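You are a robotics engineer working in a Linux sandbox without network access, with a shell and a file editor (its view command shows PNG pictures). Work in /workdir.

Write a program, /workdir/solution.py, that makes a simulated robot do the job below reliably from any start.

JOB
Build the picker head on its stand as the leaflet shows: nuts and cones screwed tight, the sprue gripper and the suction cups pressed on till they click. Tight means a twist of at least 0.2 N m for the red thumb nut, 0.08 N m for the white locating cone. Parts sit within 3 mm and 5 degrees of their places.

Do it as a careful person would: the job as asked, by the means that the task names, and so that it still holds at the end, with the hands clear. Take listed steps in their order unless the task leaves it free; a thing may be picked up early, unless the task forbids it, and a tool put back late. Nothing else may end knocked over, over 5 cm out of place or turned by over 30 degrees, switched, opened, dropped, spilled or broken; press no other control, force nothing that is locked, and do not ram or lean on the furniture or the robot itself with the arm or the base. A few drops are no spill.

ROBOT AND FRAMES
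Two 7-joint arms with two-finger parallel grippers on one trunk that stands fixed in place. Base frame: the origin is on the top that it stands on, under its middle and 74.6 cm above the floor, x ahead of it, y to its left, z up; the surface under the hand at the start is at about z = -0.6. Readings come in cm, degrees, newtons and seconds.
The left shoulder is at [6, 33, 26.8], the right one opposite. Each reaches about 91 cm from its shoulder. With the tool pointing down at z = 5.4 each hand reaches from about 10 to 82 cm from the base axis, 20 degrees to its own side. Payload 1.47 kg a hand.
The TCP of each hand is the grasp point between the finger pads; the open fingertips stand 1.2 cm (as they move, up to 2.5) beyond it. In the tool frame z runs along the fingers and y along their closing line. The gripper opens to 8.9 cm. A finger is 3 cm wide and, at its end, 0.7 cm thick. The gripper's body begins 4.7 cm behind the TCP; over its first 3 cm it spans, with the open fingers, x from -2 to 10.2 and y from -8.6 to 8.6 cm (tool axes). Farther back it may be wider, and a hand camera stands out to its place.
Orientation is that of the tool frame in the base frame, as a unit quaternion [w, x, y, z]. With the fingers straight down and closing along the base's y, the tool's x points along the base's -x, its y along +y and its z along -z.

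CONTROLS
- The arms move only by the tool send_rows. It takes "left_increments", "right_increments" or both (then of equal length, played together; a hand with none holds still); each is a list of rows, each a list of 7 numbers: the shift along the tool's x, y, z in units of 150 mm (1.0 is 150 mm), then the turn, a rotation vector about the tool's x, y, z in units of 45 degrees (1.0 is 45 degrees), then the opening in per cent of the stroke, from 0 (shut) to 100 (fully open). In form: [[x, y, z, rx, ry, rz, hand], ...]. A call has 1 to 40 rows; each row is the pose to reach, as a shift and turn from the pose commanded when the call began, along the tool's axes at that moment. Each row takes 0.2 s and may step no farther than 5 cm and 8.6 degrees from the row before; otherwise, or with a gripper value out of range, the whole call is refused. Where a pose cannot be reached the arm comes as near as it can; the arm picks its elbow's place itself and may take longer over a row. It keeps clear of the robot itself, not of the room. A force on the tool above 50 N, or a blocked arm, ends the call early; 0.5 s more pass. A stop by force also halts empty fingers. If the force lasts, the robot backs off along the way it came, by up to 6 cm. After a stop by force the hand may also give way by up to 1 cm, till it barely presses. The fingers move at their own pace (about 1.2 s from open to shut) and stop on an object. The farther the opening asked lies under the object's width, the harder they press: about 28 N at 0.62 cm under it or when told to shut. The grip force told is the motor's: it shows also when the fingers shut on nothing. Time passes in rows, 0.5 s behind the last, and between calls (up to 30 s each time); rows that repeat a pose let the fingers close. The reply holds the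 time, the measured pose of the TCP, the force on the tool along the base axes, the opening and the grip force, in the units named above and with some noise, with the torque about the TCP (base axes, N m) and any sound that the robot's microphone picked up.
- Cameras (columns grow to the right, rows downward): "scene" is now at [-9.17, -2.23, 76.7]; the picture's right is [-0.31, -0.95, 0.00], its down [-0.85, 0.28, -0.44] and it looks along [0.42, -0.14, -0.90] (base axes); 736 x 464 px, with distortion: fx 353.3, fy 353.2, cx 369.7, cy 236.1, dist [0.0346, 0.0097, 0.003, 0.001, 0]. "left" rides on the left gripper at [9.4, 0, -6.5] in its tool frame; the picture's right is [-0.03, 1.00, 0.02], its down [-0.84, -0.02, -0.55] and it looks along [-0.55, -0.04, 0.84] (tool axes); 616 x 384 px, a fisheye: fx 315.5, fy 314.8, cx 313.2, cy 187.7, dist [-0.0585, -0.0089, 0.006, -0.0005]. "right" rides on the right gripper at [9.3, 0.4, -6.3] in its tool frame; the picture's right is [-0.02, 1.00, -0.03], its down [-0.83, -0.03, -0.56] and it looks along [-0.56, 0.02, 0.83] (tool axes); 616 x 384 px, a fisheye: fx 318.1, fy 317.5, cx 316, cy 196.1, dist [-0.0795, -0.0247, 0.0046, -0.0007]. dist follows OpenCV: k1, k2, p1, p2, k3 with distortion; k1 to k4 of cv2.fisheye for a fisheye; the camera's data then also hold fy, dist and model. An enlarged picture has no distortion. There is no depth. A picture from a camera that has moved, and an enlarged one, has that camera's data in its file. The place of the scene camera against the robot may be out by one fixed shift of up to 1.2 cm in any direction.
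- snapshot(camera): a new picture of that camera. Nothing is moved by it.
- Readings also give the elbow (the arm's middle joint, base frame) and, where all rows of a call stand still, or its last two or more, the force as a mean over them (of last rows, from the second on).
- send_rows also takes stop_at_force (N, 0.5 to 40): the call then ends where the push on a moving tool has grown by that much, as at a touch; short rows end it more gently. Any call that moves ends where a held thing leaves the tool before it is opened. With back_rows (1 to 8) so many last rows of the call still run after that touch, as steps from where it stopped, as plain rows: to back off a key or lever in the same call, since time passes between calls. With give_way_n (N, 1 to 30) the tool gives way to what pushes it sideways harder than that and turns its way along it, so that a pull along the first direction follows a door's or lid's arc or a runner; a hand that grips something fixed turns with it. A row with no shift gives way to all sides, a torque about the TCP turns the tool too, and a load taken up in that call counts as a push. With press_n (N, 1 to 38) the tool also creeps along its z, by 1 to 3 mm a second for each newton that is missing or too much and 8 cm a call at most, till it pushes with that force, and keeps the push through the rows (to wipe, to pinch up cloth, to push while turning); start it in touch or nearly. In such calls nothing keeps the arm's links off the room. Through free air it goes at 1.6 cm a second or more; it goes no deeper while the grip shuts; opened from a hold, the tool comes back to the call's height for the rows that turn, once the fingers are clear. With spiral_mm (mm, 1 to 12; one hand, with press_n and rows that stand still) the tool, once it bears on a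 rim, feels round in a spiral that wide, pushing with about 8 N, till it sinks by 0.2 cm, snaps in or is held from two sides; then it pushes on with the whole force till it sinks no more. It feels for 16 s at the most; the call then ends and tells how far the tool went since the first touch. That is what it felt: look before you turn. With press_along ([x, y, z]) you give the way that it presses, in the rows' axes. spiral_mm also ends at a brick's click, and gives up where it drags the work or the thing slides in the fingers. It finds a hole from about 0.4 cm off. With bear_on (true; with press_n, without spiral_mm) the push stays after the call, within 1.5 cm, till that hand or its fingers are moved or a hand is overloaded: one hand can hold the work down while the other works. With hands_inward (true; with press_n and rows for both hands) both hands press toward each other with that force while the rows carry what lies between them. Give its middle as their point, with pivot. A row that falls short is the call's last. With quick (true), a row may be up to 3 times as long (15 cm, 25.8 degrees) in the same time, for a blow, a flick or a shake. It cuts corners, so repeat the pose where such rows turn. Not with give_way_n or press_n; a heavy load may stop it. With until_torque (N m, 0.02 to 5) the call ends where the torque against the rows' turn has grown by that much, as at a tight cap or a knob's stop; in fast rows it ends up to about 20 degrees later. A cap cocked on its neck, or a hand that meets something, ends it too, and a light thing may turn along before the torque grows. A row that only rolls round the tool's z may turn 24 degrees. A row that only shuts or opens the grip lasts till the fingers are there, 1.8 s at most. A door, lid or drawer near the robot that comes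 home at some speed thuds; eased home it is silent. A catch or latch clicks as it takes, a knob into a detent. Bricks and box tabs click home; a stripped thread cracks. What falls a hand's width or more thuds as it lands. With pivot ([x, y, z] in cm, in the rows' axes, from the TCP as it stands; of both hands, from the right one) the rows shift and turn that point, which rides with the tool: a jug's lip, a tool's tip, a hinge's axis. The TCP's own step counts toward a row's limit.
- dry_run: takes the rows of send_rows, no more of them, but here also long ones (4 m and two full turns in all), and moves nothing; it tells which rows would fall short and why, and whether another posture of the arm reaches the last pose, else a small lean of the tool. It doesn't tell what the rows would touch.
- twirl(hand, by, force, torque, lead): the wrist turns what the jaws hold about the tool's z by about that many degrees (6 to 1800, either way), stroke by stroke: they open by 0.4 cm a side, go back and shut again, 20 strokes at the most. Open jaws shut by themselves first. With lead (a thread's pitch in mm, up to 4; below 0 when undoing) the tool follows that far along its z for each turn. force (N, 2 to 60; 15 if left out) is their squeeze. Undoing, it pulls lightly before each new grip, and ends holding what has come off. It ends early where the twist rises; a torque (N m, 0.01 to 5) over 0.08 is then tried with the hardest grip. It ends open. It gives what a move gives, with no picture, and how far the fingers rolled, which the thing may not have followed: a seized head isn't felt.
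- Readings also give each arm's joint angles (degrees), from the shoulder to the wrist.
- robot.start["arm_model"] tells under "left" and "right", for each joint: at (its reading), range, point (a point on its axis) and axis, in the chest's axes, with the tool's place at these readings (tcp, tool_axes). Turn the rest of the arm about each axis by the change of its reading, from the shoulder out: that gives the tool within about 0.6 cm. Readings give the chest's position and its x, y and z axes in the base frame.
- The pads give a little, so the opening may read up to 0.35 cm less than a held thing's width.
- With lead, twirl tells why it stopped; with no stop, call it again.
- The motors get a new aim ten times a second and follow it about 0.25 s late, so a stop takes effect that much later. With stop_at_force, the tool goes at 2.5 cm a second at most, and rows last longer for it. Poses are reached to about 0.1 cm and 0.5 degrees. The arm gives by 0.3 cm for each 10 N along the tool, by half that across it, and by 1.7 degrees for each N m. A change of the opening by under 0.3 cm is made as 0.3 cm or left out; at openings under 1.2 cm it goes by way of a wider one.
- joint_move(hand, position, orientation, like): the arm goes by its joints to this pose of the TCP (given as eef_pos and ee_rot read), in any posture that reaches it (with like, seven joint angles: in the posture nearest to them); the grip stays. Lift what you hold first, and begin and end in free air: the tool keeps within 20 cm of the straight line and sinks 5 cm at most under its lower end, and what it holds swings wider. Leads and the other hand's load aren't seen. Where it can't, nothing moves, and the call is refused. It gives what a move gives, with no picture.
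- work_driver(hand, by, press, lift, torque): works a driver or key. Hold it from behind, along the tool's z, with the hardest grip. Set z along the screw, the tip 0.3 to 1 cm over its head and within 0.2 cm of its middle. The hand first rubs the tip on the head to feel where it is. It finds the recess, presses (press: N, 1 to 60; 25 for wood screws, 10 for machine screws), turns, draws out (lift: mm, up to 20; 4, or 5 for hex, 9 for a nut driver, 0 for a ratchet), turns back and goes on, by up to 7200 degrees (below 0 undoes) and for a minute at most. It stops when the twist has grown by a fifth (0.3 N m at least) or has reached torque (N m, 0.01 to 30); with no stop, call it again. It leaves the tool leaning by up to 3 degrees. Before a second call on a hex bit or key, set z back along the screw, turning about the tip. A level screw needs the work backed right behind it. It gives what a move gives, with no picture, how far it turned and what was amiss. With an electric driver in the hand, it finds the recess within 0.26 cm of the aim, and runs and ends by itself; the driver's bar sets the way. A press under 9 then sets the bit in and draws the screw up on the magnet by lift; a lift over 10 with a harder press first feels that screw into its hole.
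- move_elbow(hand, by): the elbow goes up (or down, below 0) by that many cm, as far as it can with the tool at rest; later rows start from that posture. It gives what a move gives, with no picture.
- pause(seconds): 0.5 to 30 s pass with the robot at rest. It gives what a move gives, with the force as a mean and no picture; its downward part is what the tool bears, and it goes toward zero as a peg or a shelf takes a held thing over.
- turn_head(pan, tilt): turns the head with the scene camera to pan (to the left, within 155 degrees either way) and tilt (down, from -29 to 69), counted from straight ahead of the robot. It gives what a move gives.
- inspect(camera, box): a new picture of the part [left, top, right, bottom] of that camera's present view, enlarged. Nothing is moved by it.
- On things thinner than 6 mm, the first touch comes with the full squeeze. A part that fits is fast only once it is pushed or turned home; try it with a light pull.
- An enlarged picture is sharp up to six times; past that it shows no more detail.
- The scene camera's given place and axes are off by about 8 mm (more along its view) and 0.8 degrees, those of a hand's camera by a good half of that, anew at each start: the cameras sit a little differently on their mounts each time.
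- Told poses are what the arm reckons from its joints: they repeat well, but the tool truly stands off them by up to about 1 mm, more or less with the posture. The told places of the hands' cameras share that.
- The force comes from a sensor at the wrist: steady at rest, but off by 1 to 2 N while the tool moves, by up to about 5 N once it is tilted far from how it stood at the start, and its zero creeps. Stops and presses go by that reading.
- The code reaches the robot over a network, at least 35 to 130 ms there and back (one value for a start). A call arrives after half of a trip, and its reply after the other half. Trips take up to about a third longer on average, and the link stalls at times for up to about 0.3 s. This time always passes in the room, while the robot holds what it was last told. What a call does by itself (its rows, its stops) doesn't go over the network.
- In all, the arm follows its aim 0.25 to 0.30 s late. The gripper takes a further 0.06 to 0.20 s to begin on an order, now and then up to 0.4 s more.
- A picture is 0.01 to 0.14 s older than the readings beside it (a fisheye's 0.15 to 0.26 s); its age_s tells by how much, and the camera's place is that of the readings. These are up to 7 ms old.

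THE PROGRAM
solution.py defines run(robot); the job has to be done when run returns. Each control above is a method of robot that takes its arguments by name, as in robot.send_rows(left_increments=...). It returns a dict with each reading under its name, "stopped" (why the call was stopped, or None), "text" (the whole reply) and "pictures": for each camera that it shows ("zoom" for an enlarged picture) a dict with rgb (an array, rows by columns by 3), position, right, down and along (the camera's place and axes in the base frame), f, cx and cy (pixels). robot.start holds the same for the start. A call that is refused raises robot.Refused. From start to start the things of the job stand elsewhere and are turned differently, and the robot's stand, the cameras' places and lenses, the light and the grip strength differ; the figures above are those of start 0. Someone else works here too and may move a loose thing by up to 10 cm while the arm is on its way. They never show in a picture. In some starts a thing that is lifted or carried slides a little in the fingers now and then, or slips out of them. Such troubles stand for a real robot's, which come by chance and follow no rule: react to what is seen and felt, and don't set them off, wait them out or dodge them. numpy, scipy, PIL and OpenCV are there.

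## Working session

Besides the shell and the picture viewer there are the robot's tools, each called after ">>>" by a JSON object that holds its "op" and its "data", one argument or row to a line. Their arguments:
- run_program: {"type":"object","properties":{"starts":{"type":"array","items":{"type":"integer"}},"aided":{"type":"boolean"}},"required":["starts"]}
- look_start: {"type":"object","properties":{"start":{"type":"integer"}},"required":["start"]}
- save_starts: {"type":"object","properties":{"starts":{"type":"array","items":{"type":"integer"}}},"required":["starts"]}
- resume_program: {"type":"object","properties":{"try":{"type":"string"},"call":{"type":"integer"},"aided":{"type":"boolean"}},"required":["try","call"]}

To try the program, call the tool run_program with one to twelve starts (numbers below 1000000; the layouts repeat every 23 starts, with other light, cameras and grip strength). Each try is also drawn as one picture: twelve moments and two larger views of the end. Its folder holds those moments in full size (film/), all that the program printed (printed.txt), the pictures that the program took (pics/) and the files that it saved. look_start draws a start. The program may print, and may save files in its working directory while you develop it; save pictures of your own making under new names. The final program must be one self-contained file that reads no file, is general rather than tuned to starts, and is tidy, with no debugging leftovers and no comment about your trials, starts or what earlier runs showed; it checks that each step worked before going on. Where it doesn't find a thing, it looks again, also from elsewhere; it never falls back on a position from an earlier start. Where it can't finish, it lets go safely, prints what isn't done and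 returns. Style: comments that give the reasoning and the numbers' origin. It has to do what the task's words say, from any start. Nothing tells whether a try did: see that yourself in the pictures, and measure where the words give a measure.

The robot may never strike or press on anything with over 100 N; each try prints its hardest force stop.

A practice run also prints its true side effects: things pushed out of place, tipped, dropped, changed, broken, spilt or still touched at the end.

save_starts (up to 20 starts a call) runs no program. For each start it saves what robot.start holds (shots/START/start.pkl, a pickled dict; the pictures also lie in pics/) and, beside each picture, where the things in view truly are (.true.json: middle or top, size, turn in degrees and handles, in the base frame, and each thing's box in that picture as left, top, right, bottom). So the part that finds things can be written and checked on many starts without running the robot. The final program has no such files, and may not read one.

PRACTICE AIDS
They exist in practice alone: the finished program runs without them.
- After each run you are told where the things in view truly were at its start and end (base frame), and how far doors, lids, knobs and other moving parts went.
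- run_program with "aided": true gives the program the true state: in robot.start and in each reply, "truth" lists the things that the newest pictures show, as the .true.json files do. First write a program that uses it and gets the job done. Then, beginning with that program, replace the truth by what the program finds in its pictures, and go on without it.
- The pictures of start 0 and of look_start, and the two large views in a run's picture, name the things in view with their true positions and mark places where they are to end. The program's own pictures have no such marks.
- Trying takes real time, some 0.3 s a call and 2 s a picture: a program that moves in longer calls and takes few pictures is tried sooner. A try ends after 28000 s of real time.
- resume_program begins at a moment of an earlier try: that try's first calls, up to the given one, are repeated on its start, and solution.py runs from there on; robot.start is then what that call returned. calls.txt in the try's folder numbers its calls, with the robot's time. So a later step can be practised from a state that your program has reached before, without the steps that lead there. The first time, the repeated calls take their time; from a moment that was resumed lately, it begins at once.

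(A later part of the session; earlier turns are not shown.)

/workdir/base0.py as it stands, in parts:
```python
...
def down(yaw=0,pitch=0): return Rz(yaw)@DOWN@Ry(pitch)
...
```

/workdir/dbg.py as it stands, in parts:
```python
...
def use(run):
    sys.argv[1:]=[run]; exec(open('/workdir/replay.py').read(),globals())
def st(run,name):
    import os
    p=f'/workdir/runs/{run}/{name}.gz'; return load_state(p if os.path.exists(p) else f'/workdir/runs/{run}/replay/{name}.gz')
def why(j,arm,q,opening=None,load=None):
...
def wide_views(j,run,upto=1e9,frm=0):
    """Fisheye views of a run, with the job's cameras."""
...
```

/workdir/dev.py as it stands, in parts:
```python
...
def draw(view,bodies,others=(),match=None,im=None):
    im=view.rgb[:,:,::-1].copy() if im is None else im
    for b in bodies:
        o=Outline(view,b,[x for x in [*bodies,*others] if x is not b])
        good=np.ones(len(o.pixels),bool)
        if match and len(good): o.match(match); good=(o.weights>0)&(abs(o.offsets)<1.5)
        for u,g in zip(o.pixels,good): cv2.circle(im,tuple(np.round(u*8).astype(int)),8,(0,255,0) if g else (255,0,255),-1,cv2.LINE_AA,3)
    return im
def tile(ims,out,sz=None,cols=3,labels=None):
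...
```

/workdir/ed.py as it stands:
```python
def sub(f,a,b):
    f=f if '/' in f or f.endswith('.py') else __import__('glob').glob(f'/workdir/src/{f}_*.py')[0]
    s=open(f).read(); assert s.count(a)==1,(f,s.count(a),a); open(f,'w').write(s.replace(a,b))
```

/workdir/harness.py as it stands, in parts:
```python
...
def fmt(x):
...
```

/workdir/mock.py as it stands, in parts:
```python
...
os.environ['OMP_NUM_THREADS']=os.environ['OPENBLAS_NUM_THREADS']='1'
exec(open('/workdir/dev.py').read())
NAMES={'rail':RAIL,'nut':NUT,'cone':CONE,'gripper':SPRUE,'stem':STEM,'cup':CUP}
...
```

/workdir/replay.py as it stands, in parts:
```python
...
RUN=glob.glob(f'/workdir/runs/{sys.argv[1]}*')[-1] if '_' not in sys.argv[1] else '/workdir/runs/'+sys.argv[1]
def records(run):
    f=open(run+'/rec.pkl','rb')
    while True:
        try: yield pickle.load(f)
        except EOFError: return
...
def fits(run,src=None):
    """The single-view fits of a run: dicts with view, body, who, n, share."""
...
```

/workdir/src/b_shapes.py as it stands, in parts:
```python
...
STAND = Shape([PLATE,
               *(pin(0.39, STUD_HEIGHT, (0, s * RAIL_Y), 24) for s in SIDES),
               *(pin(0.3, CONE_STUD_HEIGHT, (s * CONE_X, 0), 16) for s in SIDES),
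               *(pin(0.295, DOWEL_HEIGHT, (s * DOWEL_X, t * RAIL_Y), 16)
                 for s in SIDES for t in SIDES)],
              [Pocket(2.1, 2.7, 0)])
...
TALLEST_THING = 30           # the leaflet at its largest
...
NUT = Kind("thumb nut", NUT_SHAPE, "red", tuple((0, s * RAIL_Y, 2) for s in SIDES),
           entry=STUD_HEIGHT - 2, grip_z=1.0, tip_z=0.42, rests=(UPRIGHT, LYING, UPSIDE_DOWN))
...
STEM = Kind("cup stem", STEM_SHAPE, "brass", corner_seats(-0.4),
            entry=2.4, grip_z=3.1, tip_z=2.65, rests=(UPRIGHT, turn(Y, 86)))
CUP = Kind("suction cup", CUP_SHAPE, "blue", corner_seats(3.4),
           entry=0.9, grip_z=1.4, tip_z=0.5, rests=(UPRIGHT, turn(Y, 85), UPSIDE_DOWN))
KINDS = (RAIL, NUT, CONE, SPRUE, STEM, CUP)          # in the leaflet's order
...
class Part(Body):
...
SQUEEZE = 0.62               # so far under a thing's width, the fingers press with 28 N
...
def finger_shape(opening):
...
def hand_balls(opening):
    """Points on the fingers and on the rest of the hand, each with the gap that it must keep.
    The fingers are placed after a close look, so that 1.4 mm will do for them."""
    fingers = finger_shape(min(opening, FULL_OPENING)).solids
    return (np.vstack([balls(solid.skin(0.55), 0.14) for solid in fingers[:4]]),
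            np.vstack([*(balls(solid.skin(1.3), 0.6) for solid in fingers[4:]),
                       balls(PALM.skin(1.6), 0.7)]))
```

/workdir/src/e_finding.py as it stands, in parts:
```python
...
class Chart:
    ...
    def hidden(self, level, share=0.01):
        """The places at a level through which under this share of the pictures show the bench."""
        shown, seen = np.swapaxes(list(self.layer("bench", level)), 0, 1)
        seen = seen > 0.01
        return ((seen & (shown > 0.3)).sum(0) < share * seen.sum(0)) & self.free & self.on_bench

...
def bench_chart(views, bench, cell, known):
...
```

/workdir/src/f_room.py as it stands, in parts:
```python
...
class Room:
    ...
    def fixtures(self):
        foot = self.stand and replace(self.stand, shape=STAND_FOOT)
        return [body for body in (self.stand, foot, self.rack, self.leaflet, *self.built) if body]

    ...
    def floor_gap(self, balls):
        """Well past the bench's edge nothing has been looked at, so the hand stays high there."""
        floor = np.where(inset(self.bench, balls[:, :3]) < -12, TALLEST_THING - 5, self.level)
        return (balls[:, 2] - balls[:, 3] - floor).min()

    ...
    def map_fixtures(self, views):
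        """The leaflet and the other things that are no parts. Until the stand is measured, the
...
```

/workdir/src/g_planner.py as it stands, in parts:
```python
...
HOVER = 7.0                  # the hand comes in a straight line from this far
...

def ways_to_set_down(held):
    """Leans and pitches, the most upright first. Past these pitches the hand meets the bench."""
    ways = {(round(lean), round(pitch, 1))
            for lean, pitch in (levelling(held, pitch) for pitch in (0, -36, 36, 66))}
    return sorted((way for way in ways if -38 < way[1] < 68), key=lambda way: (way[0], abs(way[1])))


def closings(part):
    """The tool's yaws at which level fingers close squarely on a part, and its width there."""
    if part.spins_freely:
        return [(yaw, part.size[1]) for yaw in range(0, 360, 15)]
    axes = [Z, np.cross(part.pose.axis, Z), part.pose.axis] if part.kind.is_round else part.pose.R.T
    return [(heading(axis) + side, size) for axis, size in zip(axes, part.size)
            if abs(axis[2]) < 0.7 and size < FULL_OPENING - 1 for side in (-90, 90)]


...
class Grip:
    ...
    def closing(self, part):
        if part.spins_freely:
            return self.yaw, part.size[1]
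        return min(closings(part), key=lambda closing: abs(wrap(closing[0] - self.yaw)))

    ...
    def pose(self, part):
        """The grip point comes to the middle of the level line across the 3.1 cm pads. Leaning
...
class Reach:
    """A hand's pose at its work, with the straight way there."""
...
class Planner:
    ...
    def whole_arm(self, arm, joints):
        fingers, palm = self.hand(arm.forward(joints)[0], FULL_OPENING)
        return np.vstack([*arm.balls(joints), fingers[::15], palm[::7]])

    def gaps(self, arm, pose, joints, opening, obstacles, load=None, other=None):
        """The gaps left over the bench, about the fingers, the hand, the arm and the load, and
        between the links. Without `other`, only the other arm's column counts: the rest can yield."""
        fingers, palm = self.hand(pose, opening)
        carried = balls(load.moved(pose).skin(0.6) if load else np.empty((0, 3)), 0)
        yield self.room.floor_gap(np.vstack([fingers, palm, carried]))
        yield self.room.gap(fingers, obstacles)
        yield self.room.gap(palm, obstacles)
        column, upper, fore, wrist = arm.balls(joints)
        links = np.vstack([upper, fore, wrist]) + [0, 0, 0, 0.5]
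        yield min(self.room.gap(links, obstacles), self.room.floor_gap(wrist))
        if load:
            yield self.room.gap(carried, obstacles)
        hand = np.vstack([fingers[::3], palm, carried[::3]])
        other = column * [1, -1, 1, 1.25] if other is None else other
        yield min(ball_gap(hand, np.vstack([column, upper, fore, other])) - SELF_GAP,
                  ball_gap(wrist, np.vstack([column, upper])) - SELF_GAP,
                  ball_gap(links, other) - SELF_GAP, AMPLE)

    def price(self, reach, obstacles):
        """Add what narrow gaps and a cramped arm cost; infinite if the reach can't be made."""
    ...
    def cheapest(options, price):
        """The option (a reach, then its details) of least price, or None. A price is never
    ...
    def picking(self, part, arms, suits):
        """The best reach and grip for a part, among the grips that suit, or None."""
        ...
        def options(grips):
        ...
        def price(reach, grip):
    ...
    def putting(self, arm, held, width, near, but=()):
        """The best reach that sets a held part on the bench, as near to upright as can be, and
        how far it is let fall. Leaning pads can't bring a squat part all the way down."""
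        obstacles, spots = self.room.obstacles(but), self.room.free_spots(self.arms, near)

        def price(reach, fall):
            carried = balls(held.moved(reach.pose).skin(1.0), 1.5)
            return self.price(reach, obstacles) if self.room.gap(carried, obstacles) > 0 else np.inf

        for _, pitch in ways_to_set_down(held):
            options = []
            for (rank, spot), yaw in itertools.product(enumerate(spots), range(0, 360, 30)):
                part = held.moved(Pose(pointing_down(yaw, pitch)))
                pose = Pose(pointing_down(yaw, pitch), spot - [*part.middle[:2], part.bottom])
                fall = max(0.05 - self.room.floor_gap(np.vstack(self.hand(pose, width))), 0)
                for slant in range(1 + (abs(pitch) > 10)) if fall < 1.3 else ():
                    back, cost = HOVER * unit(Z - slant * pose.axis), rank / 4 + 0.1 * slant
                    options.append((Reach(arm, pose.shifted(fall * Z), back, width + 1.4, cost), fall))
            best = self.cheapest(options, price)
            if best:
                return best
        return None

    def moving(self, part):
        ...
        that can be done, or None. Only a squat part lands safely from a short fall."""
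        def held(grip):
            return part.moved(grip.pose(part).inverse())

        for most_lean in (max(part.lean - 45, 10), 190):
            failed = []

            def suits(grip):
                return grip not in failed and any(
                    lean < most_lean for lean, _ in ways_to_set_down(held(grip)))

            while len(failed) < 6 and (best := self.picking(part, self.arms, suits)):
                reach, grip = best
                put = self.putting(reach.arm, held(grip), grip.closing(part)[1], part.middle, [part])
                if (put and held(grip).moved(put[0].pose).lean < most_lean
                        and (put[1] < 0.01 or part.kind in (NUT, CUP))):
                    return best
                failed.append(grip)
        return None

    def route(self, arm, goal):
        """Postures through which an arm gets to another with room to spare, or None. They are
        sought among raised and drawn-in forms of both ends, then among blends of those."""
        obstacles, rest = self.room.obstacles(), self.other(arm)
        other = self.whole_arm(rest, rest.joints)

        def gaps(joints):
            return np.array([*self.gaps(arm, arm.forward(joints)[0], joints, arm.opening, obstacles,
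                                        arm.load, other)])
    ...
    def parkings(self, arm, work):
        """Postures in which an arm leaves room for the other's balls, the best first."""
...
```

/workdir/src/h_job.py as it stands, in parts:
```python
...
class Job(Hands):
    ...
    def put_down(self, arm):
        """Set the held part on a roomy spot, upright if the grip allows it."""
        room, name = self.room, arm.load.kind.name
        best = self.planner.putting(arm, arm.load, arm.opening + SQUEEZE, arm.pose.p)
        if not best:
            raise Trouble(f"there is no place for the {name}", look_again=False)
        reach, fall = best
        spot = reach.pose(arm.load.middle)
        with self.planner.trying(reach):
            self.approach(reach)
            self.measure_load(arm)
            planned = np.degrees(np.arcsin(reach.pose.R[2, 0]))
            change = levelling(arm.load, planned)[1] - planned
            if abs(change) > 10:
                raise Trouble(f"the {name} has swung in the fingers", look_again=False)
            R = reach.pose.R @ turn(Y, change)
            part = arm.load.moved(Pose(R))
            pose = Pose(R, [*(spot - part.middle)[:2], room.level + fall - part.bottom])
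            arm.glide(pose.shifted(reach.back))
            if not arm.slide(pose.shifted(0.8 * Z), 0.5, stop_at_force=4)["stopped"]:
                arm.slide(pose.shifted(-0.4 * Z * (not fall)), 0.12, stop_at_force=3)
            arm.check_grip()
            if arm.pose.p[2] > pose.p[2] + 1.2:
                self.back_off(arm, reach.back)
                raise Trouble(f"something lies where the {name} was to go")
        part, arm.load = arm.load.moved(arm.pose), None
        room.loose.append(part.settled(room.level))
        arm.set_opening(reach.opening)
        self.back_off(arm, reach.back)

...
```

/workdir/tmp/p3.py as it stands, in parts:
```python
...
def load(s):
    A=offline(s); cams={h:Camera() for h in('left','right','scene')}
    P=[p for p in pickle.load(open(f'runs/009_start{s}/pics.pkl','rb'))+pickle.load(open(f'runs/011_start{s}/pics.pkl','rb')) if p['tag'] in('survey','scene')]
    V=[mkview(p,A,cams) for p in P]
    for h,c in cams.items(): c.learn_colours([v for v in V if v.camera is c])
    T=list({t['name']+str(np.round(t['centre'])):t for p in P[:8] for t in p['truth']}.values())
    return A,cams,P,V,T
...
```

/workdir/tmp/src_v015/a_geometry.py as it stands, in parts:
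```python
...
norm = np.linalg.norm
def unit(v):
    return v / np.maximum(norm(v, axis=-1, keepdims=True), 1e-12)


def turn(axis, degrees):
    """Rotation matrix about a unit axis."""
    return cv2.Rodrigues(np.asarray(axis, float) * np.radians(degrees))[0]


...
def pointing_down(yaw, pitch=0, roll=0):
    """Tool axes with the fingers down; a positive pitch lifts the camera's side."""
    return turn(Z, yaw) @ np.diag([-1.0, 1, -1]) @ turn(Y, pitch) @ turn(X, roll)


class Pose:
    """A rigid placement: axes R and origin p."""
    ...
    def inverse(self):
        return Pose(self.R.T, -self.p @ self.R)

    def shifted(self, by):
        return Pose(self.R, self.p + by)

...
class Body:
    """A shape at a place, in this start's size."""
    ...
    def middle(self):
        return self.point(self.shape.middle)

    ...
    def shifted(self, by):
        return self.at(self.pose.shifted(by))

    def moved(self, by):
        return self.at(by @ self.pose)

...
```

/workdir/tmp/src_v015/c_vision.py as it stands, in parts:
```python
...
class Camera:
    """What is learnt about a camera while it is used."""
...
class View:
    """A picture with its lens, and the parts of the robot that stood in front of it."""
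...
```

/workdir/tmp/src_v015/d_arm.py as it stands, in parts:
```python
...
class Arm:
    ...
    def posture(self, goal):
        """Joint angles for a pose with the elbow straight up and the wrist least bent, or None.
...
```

```bash
cd /workdir && cat > tmp/e1.py <<'E'
from ed import sub
s=open('src/g_planner.py').read()
a=s.index('def ways_to_set_down'); b=s.index('def closings')
s=s[:a]+'''def fall_of(held, width, pitch):
    """Leaning pads can't bring every part all the way down: how far it has to be let fall."""
    tool = Pose(pointing_down(0, pitch))
    hand = np.vstack(hand_balls(round(width, 1)))
    return max(held.moved(tool).bottom + 0.05 - (tool(hand[:, :3])[:, 2] - hand[:, 3]).min(), 0)


def ways_to_set_down(held, width):
    """Lean, pitch and fall, the most upright first. Past these pitches the hand meets the bench."""
    ways = {(round(lean), round(pitch, 1))
            for lean, pitch in (levelling(held, pitch) for pitch in (0, -36, 36, 66))}
    for lean, pitch in sorted(ways, key=lambda way: (way[0], abs(way[1]))):
        if -38 < pitch < 68 and (fall := fall_of(held, width, pitch)) < 1.3:
            yield lean, pitch, fall


'''+s[b:]
open('src/g_planner.py','w').write(s)
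sub('g','''as near to upright as can be, and
        how far it is let fall. Leaning pads can't bring a squat part all the way down."""''','''as near to upright as can be, or None."""''')
sub('g','def price(reach, fall):','def price(reach):')
sub('g','for _, pitch in ways_to_set_down(held):','for _, pitch, fall in ways_to_set_down(held, width):')
sub('g','''                pose = Pose(pointing_down(yaw, pitch), spot - [*part.middle[:2], part.bottom])
                fall = max(0.05 - self.room.floor_gap(np.vstack(self.hand(pose, width))), 0)
                for slant in range(1 + (abs(pitch) > 10)) if fall < 1.3 else ():
                    back, cost = HOVER * unit(Z - slant * pose.axis), rank / 4 + 0.1 * slant
                    options.append((Reach(arm, pose.shifted(fall * Z), back, width + 1.4, cost), fall))
            best = self.cheapest(options, price)
            if best:
                return best
''','''                pose = Pose(pointing_down(yaw, pitch), spot - [*part.middle[:2], part.bottom - fall])
                for slant in range(1 + (abs(pitch) > 10)):
                    back, cost = HOVER * unit(Z - slant * pose.axis), rank / 4 + 0.1 * slant
                    options.append((Reach(arm, pose, back, width + 1.4, cost),))
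            best = self.cheapest(options, price)
            if best:
                return best[0]
''')
s=open('src/g_planner.py').read()
a=s.index('        def held(grip):'); b=s.index('    def route')
s=s[:a]+'''        def held(grip):
            return part.moved(grip.pose(part).inverse()), grip.closing(part)[1]

        def suits(grip):
            return grip not in failed and any(lean < most_lean and (not fall or part.kind in (NUT, CUP))
                                              for lean, _, fall in ways_to_set_down(*held(grip)))

        for most_lean in (max(part.lean - 45, 10), 190):
            failed = []
            while len(failed) < 6 and (best := self.picking(part, self.arms, suits)):
                reach, grip = best
                put = self.putting(reach.arm, *held(grip), part.middle, [part])
                if put and held(grip)[0].moved(put.pose).lean < most_lean:
                    return best
                failed.append(grip)
        return None

'''+s[b:]
s=s.replace('[1, -1, 1, 1.25]','[1, -1, 1, 1.1]')
open('src/g_planner.py','w').write(s)
sub('h','''        best = self.planner.putting(arm, arm.load, arm.opening + SQUEEZE, arm.pose.p)
        if not best:
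''','''        width = arm.opening + SQUEEZE
        reach = self.planner.putting(arm, arm.load, width, arm.pose.p)
        if not reach:
''')
sub('h','''        reach, fall = best
''','')
sub('h','''            R = reach.pose.R @ turn(Y, change)
''','''            R, fall = reach.pose.R @ turn(Y, change), fall_of(arm.load, width, planned + change)
''')
E
PYTHONPATH=. python3 tmp/e1.py
cat >> dbg.py <<'E'
def readings(run,upto):
    n=-1;rd={}
    for c,a,r in records('/workdir/runs/'+run):
        if isinstance(r,str): continue
        n+=1; rd={**rd,**r}
        if n>=upto: return rd
E
cat > tmp/d1.py <<'E'
exec(open('/workdir/dbg.py').read()); use('016_start6')
j=st('016_start6','t75'); L,R=j.arms
print(os.popen("grep -n -B4 -m1 'route R = None' runs/016_start6/log.txt | cut -c1-150").read())
j.link.readings=readings('016_start6',63)
print(fmt(R.pose),fmt(R.joints),why(j,R,R.joints),fmt(L.joints))
work=j.planner.whole_arm(L,L.posture(Pose(pointing_down(0),(23,-7,28))))
for q in j.planner.parkings(R,work)[:4]:
    print(fmt(q),why(j,R,q),fmt(j.planner.route(R,q)))
C=np.argwhere(j.room.clutter.field<0)+j.room.clutter.corner
print(np.unique((C[C[:,2]>12]/4).round()*4,axis=0).astype(int).tolist()[:60])
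E
python3 tmp/d1.py
```

```text
102- < go_to_any  = True
103- . 64 inspect R {'box': [128, 21, 491, 384]}
104- ~ sight_stand body@[22.83 -6.77 3.47]y96.0k0.999 moved [-0.02 0.01 0.07] [-0.33 0.64 -0.11] share 0.84
105- > go_to_any L
106:  < route R = None

[23.06 -6.37 12.42]y17p-0 [57 -21 0 156 0 44 -140] [] [-38 -28 0 123 -25 101 121]
[-120 -14 -0 103 -0 91 0] [] None
[-135 -14 -0 103 -0 91 0] [] None
[-120 -14 -0 103 -0 91 -90] [] None
[-120 -14 -0 103 -0 91 90] [] None
[[12, 24, 12], [12, 24, 16], [12, 24, 20], [12, 24, 24], [12, 24, 28], [16, -24, 12], [16, -24, 16], [16, -24, 20], [16, -24, 24], [16, 20, 12], [16, 20, 16], [16, 20, 20], [16, 20, 24], [16, 20, 28], [16, 24, 12], [16, 24, 16], [16, 24, 20], [16, 24, 24], [16, 24, 28], [36, -32, 12], [36, -32, 16], [36, -28, 12], [36, -28, 16], [36, -24, 12], [36, -24, 16], [36, -24, 20], [36, -24, 24], [36, -24, 28], [36, -20, 12], [36, -20, 16], [36, -20, 20], [36, -20, 24], [36, -20, 28], [36, 20, 12], [36, 20, 16], [36, 20, 20], [36, 20, 24], [36, 24, 12], [36, 24, 16], [36, 24, 20], [36, 28, 12], [36, 28, 16], [36, 28, 20], [36, 28, 24], [40, -20, 12], [40, -20, 16], [40, -20, 20], [40, -20, 24], [48, 44, 12], [48, 44, 16], [48, 44, 20], [48, 44, 24], [48, 44, 28], [48, 48, 12], [48, 48, 16], [48, 48, 20], [48, 48, 24], [48, 48, 28], [48, 52, 12], [48, 52, 16]]
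```

```bash
cd /workdir && cat > tmp/e1.py <<'E'
from ed import sub
sub('e','''        hidden = np.dstack([chart.hidden(level + z, 0.4) for z in range(TALLEST_THING)])
        labels, _ = ndimage.label(ndimage.binary_opening(hidden[..., 0], np.ones((2, 2))))
        filled = hidden & ((labels > 0) & (np.bincount(labels.ravel())[labels] >= 8))[..., None]
        filled = np.maximum.accumulate(filled[..., ::-1], 2)[..., ::-1]
''','''        labels, _ = ndimage.label(ndimage.binary_opening(chart.hidden(level, 0.4), np.ones((2, 2))))
        footprint = (labels > 0) & (np.bincount(labels.ravel())[labels] >= 8)
        heights = np.cumprod([chart.hidden(level + z, 0.2) for z in range(1, 10)], 0).sum(0)
        heights = ndimage.maximum_filter(heights * footprint, 5)
        # What is 9 cm high may have a top too thin to show, like an aerial.
        heights = footprint * np.where(heights < 9, heights + 2, TALLEST_THING - 7)
        filled = heights[..., None] > np.arange(TALLEST_THING)
''')
sub('f','''        chart = bench_chart(views, self.bench, 1.0, self.fixtures())
''','''        chart = bench_chart(views, self.bench, 1.0, self.fixtures() + self.loose)
''')
E
PYTHONPATH=. python3 tmp/e1.py
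cat > tmp/v3.py <<'E'
exec(open('/workdir/dbg.py').read()); use('015_start2')
ims=[]
for run,upto in(('016_start2',91),('016_start0',97),('016_start4',107),('015_start6',103)):
    j=st(run,'f0'); V=wide_views(j,run,upto); room=j.room
    for early in (0,1):
        if early: room.loose=[]; room.rack=None; room.level=0; V=V[:8]; j.arms[0].camera.fix=j.arms[1].camera.fix=Pose()
        room.map_fixtures(V); H=(room.clutter.field<0).sum(2)
        im=cv2.applyColorMap((H*10).astype(np.uint8),cv2.COLORMAP_JET); im[H==0]=255
        ims.append(cv2.resize(im[::-1,::-1],None,fx=3,fy=3,interpolation=0))
tile(ims,'tmp/o.png',cols=4,sz=400)
E
python3 tmp/v3.py; (nohup python3 mock.py 5 100 102 106 107 109 2 101 > tmp/m1.txt 2>&1 &)
```

```text
(no output)
```

View /workdir/tmp/o.png

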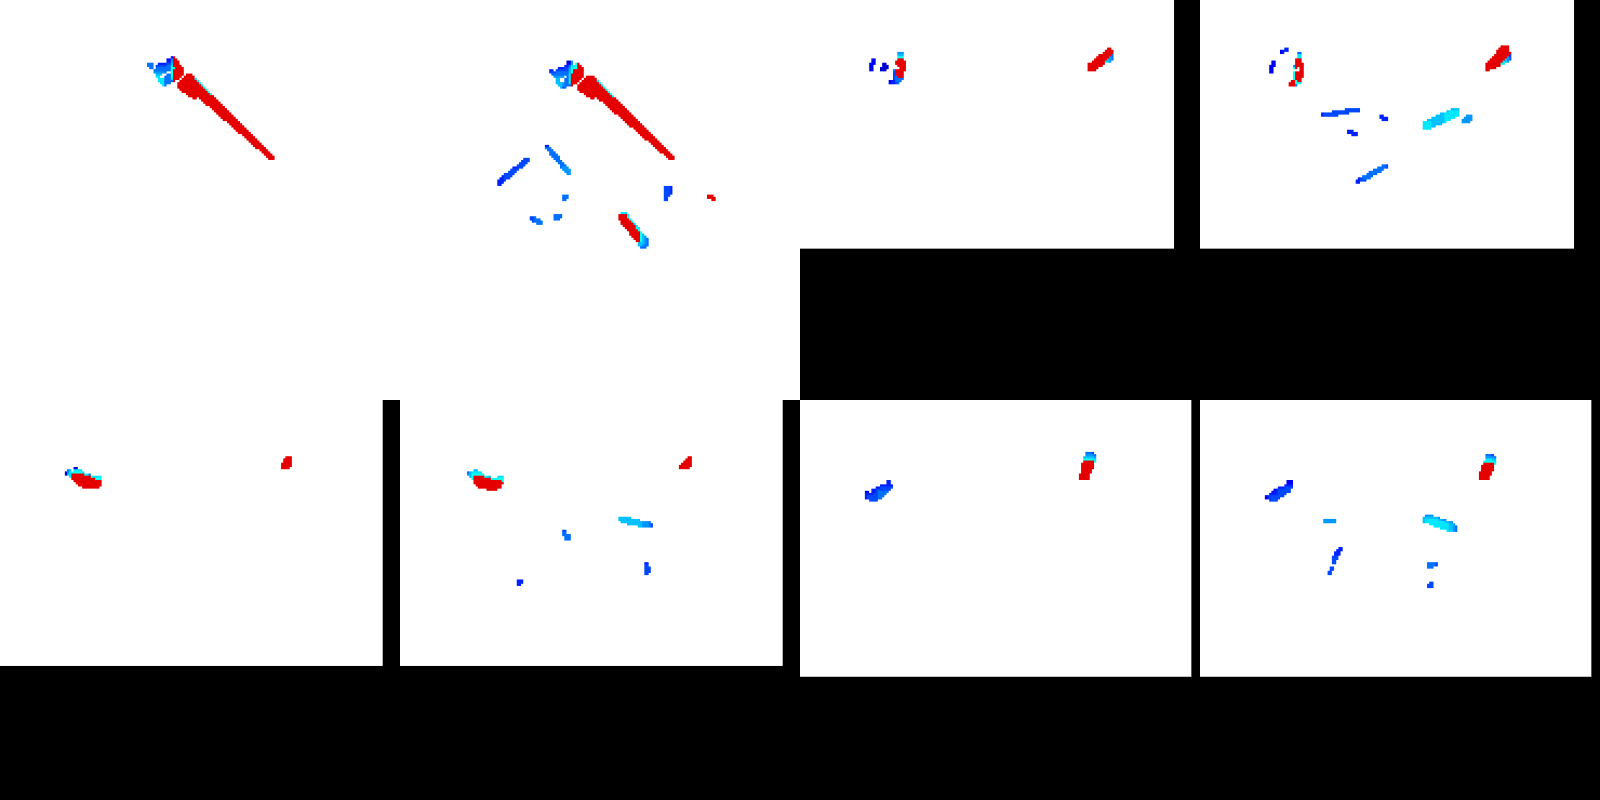

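```bash
cd /workdir && cat > tmp/e1.py <<'E'
from ed import sub
sub('e','''        labels, _ = ndimage.label(ndimage.binary_opening(chart.hidden(level, 0.4), np.ones((2, 2))))
        footprint = (labels > 0) & (np.bincount(labels.ravel())[labels] >= 8)
''','''        footprint = ndimage.binary_opening(chart.hidden(level, 0.4), np.ones((2, 2)))
''')
E
PYTHONPATH=. python3 tmp/e1.py
cat > mkset.py <<'E'
"""mkset.py RUN... : stores close-up cases (one per picture) in tmp/set/RUN.pkl"""
import sys; RUNS=sys.argv[1:]
exec(open('/workdir/dbg.py').read()); use('016_start0'); os.makedirs('tmp/set',exist_ok=True)
for run in sorted(r for R in RUNS for r in glob.glob(f'/workdir/runs/{R}*')):
    if not os.path.exists(run+'/fits.pkl'): continue
    out={}
    for f in fits(run):
        key=f['n'],f['who']
        if f['who']=='sight_stand' or key in out and f['who']!='fit_resting' : f.clear(); continue
        if key in out and out[key]['share']>=f['share']: f.clear(); continue
        v=f['view']; d={k:f[k] for k in('n','who','kind','R','p','k','share','cam','stand','level','truth','hand')}
        d.update(pic={**v.picture,'rgb':cv2.imencode('.png',v.rgb)[1]},tool=(f['tool'].R,f['tool'].p),w=2*(v.own_bodies[0].shape.solids[1].middle[1]-.34),run=os.path.basename(run)); out[key]=d; f.clear()
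    pickle.dump(list(out.values()),open(f'tmp/set/{os.path.basename(run)}.pkl','wb')); print(run,len(out))
E
cat > cases.py <<'E'
exec(open('/workdir/dev.py').read())
def cases(who,kind=None,runs='*'):
    for fn in sorted(glob.glob(f'/workdir/tmp/set/{runs}.pkl')):
        for d in pickle.load(open(fn,'rb')):
            if d['who'] not in who or (kind and d['kind']!=kind.name): continue
            K=[k for k in KINDS if k.name==d['kind']]; d['tool']=Pose(*d['tool']); d['id']=f"{d['run'].replace('_start','.')}:{d['n']}"
            d['view']=View({**d['pic'],'rgb':cv2.imdecode(d['pic']['rgb'],-1)},Camera(Pose(*d['cam'][:2]),*d['cam'][2:]),[Body(finger_shape(d['w']),d['tool'])],[])
            d['stand']=Body(STAND,Pose(*d['stand']),d['k'])
            d['body']=Part(K[0].shape,Pose(d['R'],d['p']),d['k'],K[0]) if K else Body(STAND,Pose(d['R'],d['p']),d['k'])
            if K: d['t']=min([t for t in d['truth'] or [] if t['name'].split()[-1]==d['kind'].split()[-1]],key=lambda t:norm(t['centre']-d['body'].middle),default=None)
            yield d
E
python3 mkset.py 015 016
cat > tmp/v1.py <<'E'
exec(open('/workdir/cases.py').read())
C=list(cases(['measure_load'],STEM)); print([(c['id'],round(float(c['share']),2)) for c in C])
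tile([cv2.resize(draw(c['view'],[c['body']],c['view'].own_bodies,match=3)[110:470,218:438],None,fx=2,fy=2,interpolation=cv2.INTER_CUBIC) for c in C[::2][:8]],'tmp/o.png',cols=4,labels=[c['id'] for c in C[::2]])
E
python3 tmp/v1.py
```

```text
/workdir/runs/015_start0 75
/workdir/runs/015_start2 25
/workdir/runs/015_start4 35
/workdir/runs/015_start6 53
/workdir/runs/016_start0 85
/workdir/runs/016_start2 86
/workdir/runs/016_start4 104
/workdir/runs/016_start6 0
[('016.0:604', 0.42), ('016.0:642', 0.32), ('016.0:676', 0.76), ('016.0:712', 0.31), ('016.0:724', 0.48), ('016.0:760', 0.37), ('016.0:797', 0.4), ('016.2:140', 0.79), ('016.2:672', 0.83), ('016.2:703', 0.71), ('016.2:740', 0.61), ('016.2:778', 0.85), ('016.4:129', 0.86), ('016.4:632', 0.86), ('016.4:663', 0.84), ('016.4:703', 0.85), ('016.4:738', 0.68), ('016.4:767', 0.57)]
```

View /workdir/tmp/o.png

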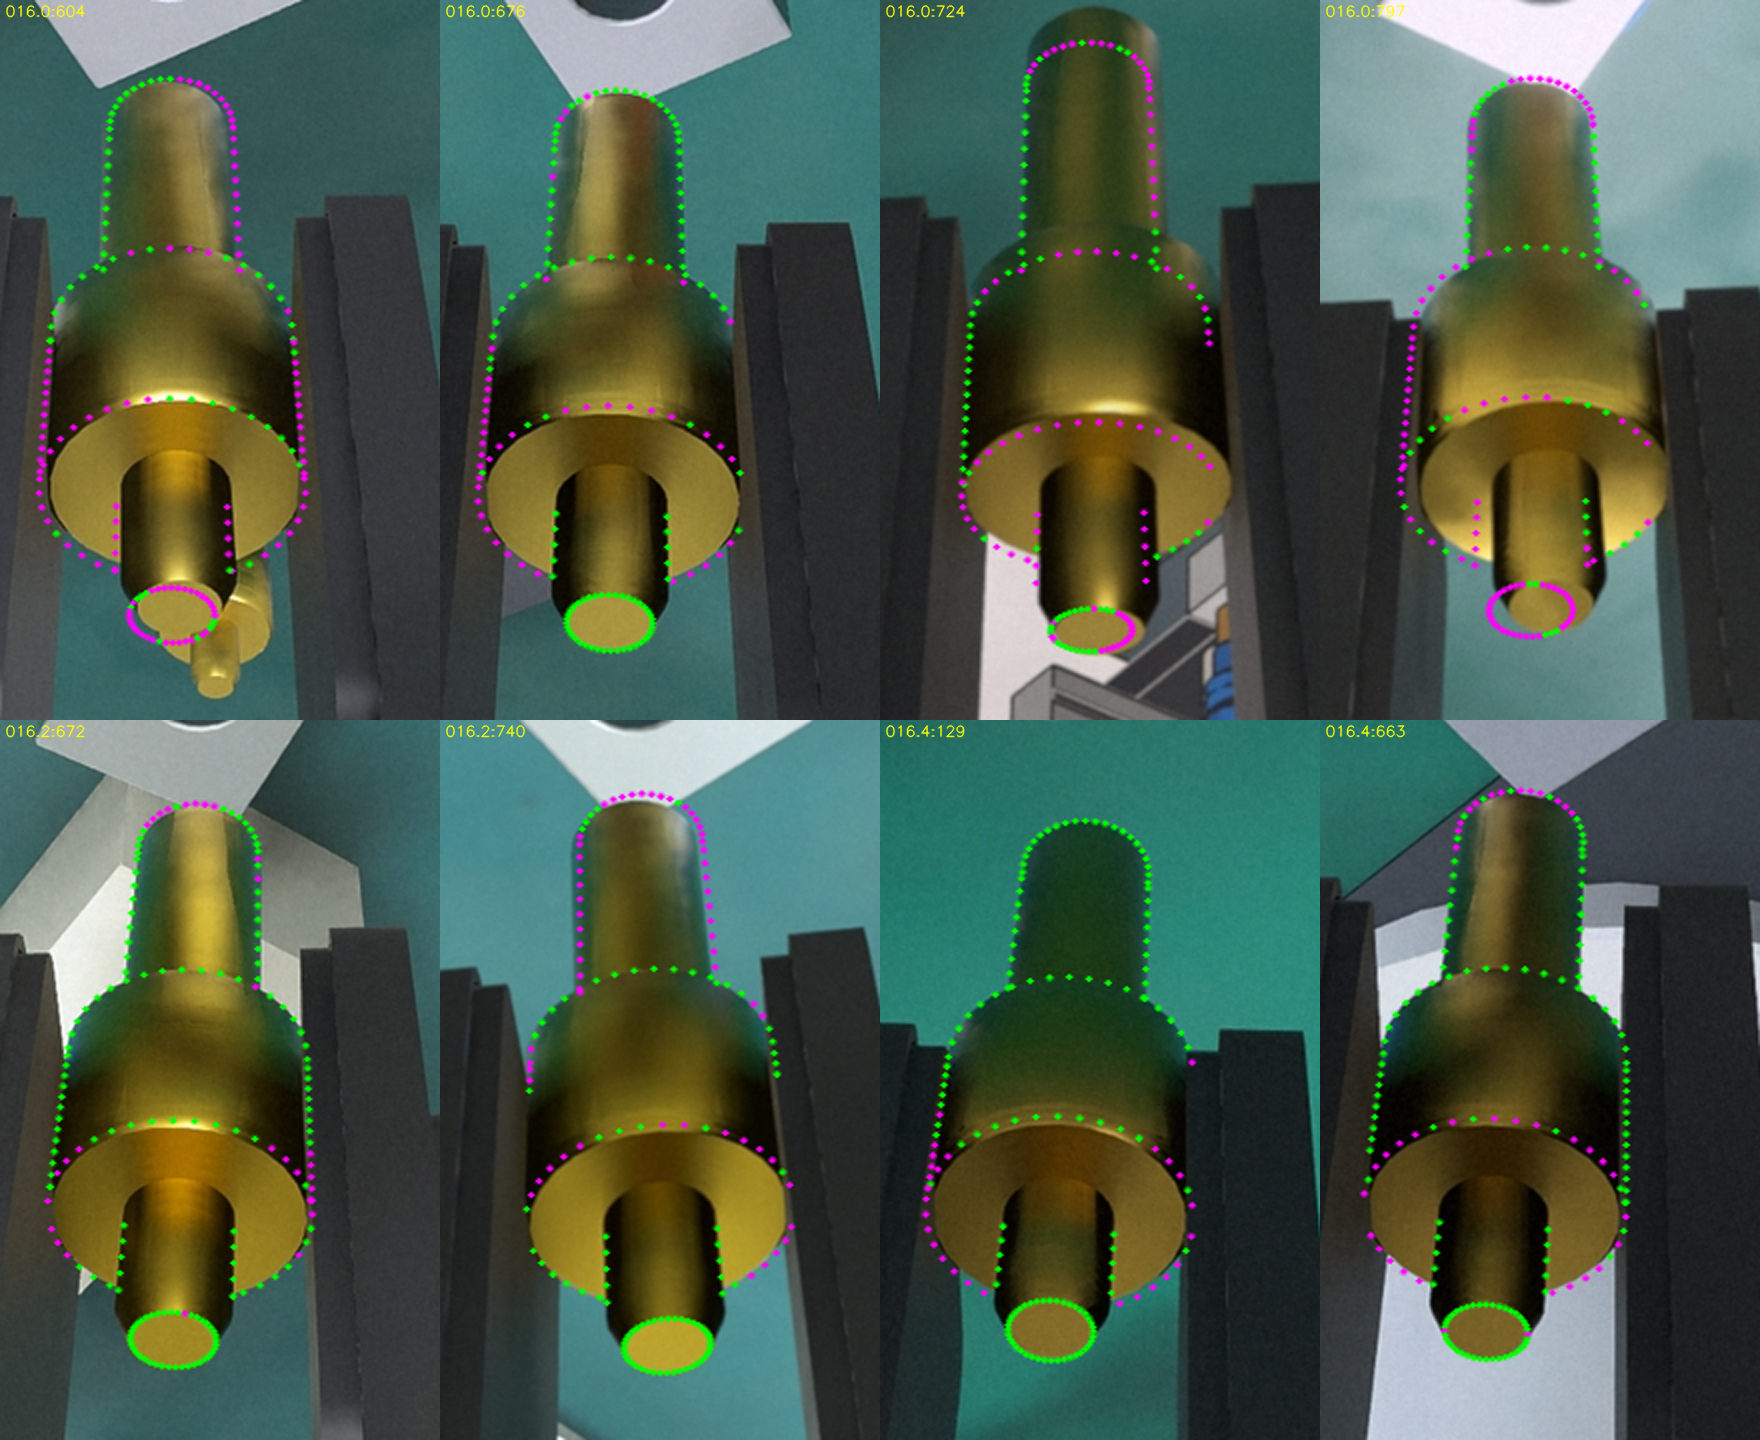

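```bash
cd /workdir && wc -l src/*.py && cat tmp/m1.txt | tail -60
```

```text
   335 src/a_geometry.py
   171 src/b_shapes.py
   272 src/c_vision.py
   213 src/d_arm.py
   212 src/e_finding.py
   114 src/f_room.py
   359 src/g_planner.py
   491 src/h_job.py
  2167 total
5 built 5 53s 549 21 0 {'Not finished: no locating cone could be mounted.': 1}
100 built 4 93s 515 22 0 {'Not finished: no locating cone could be mounted.': 1}
```

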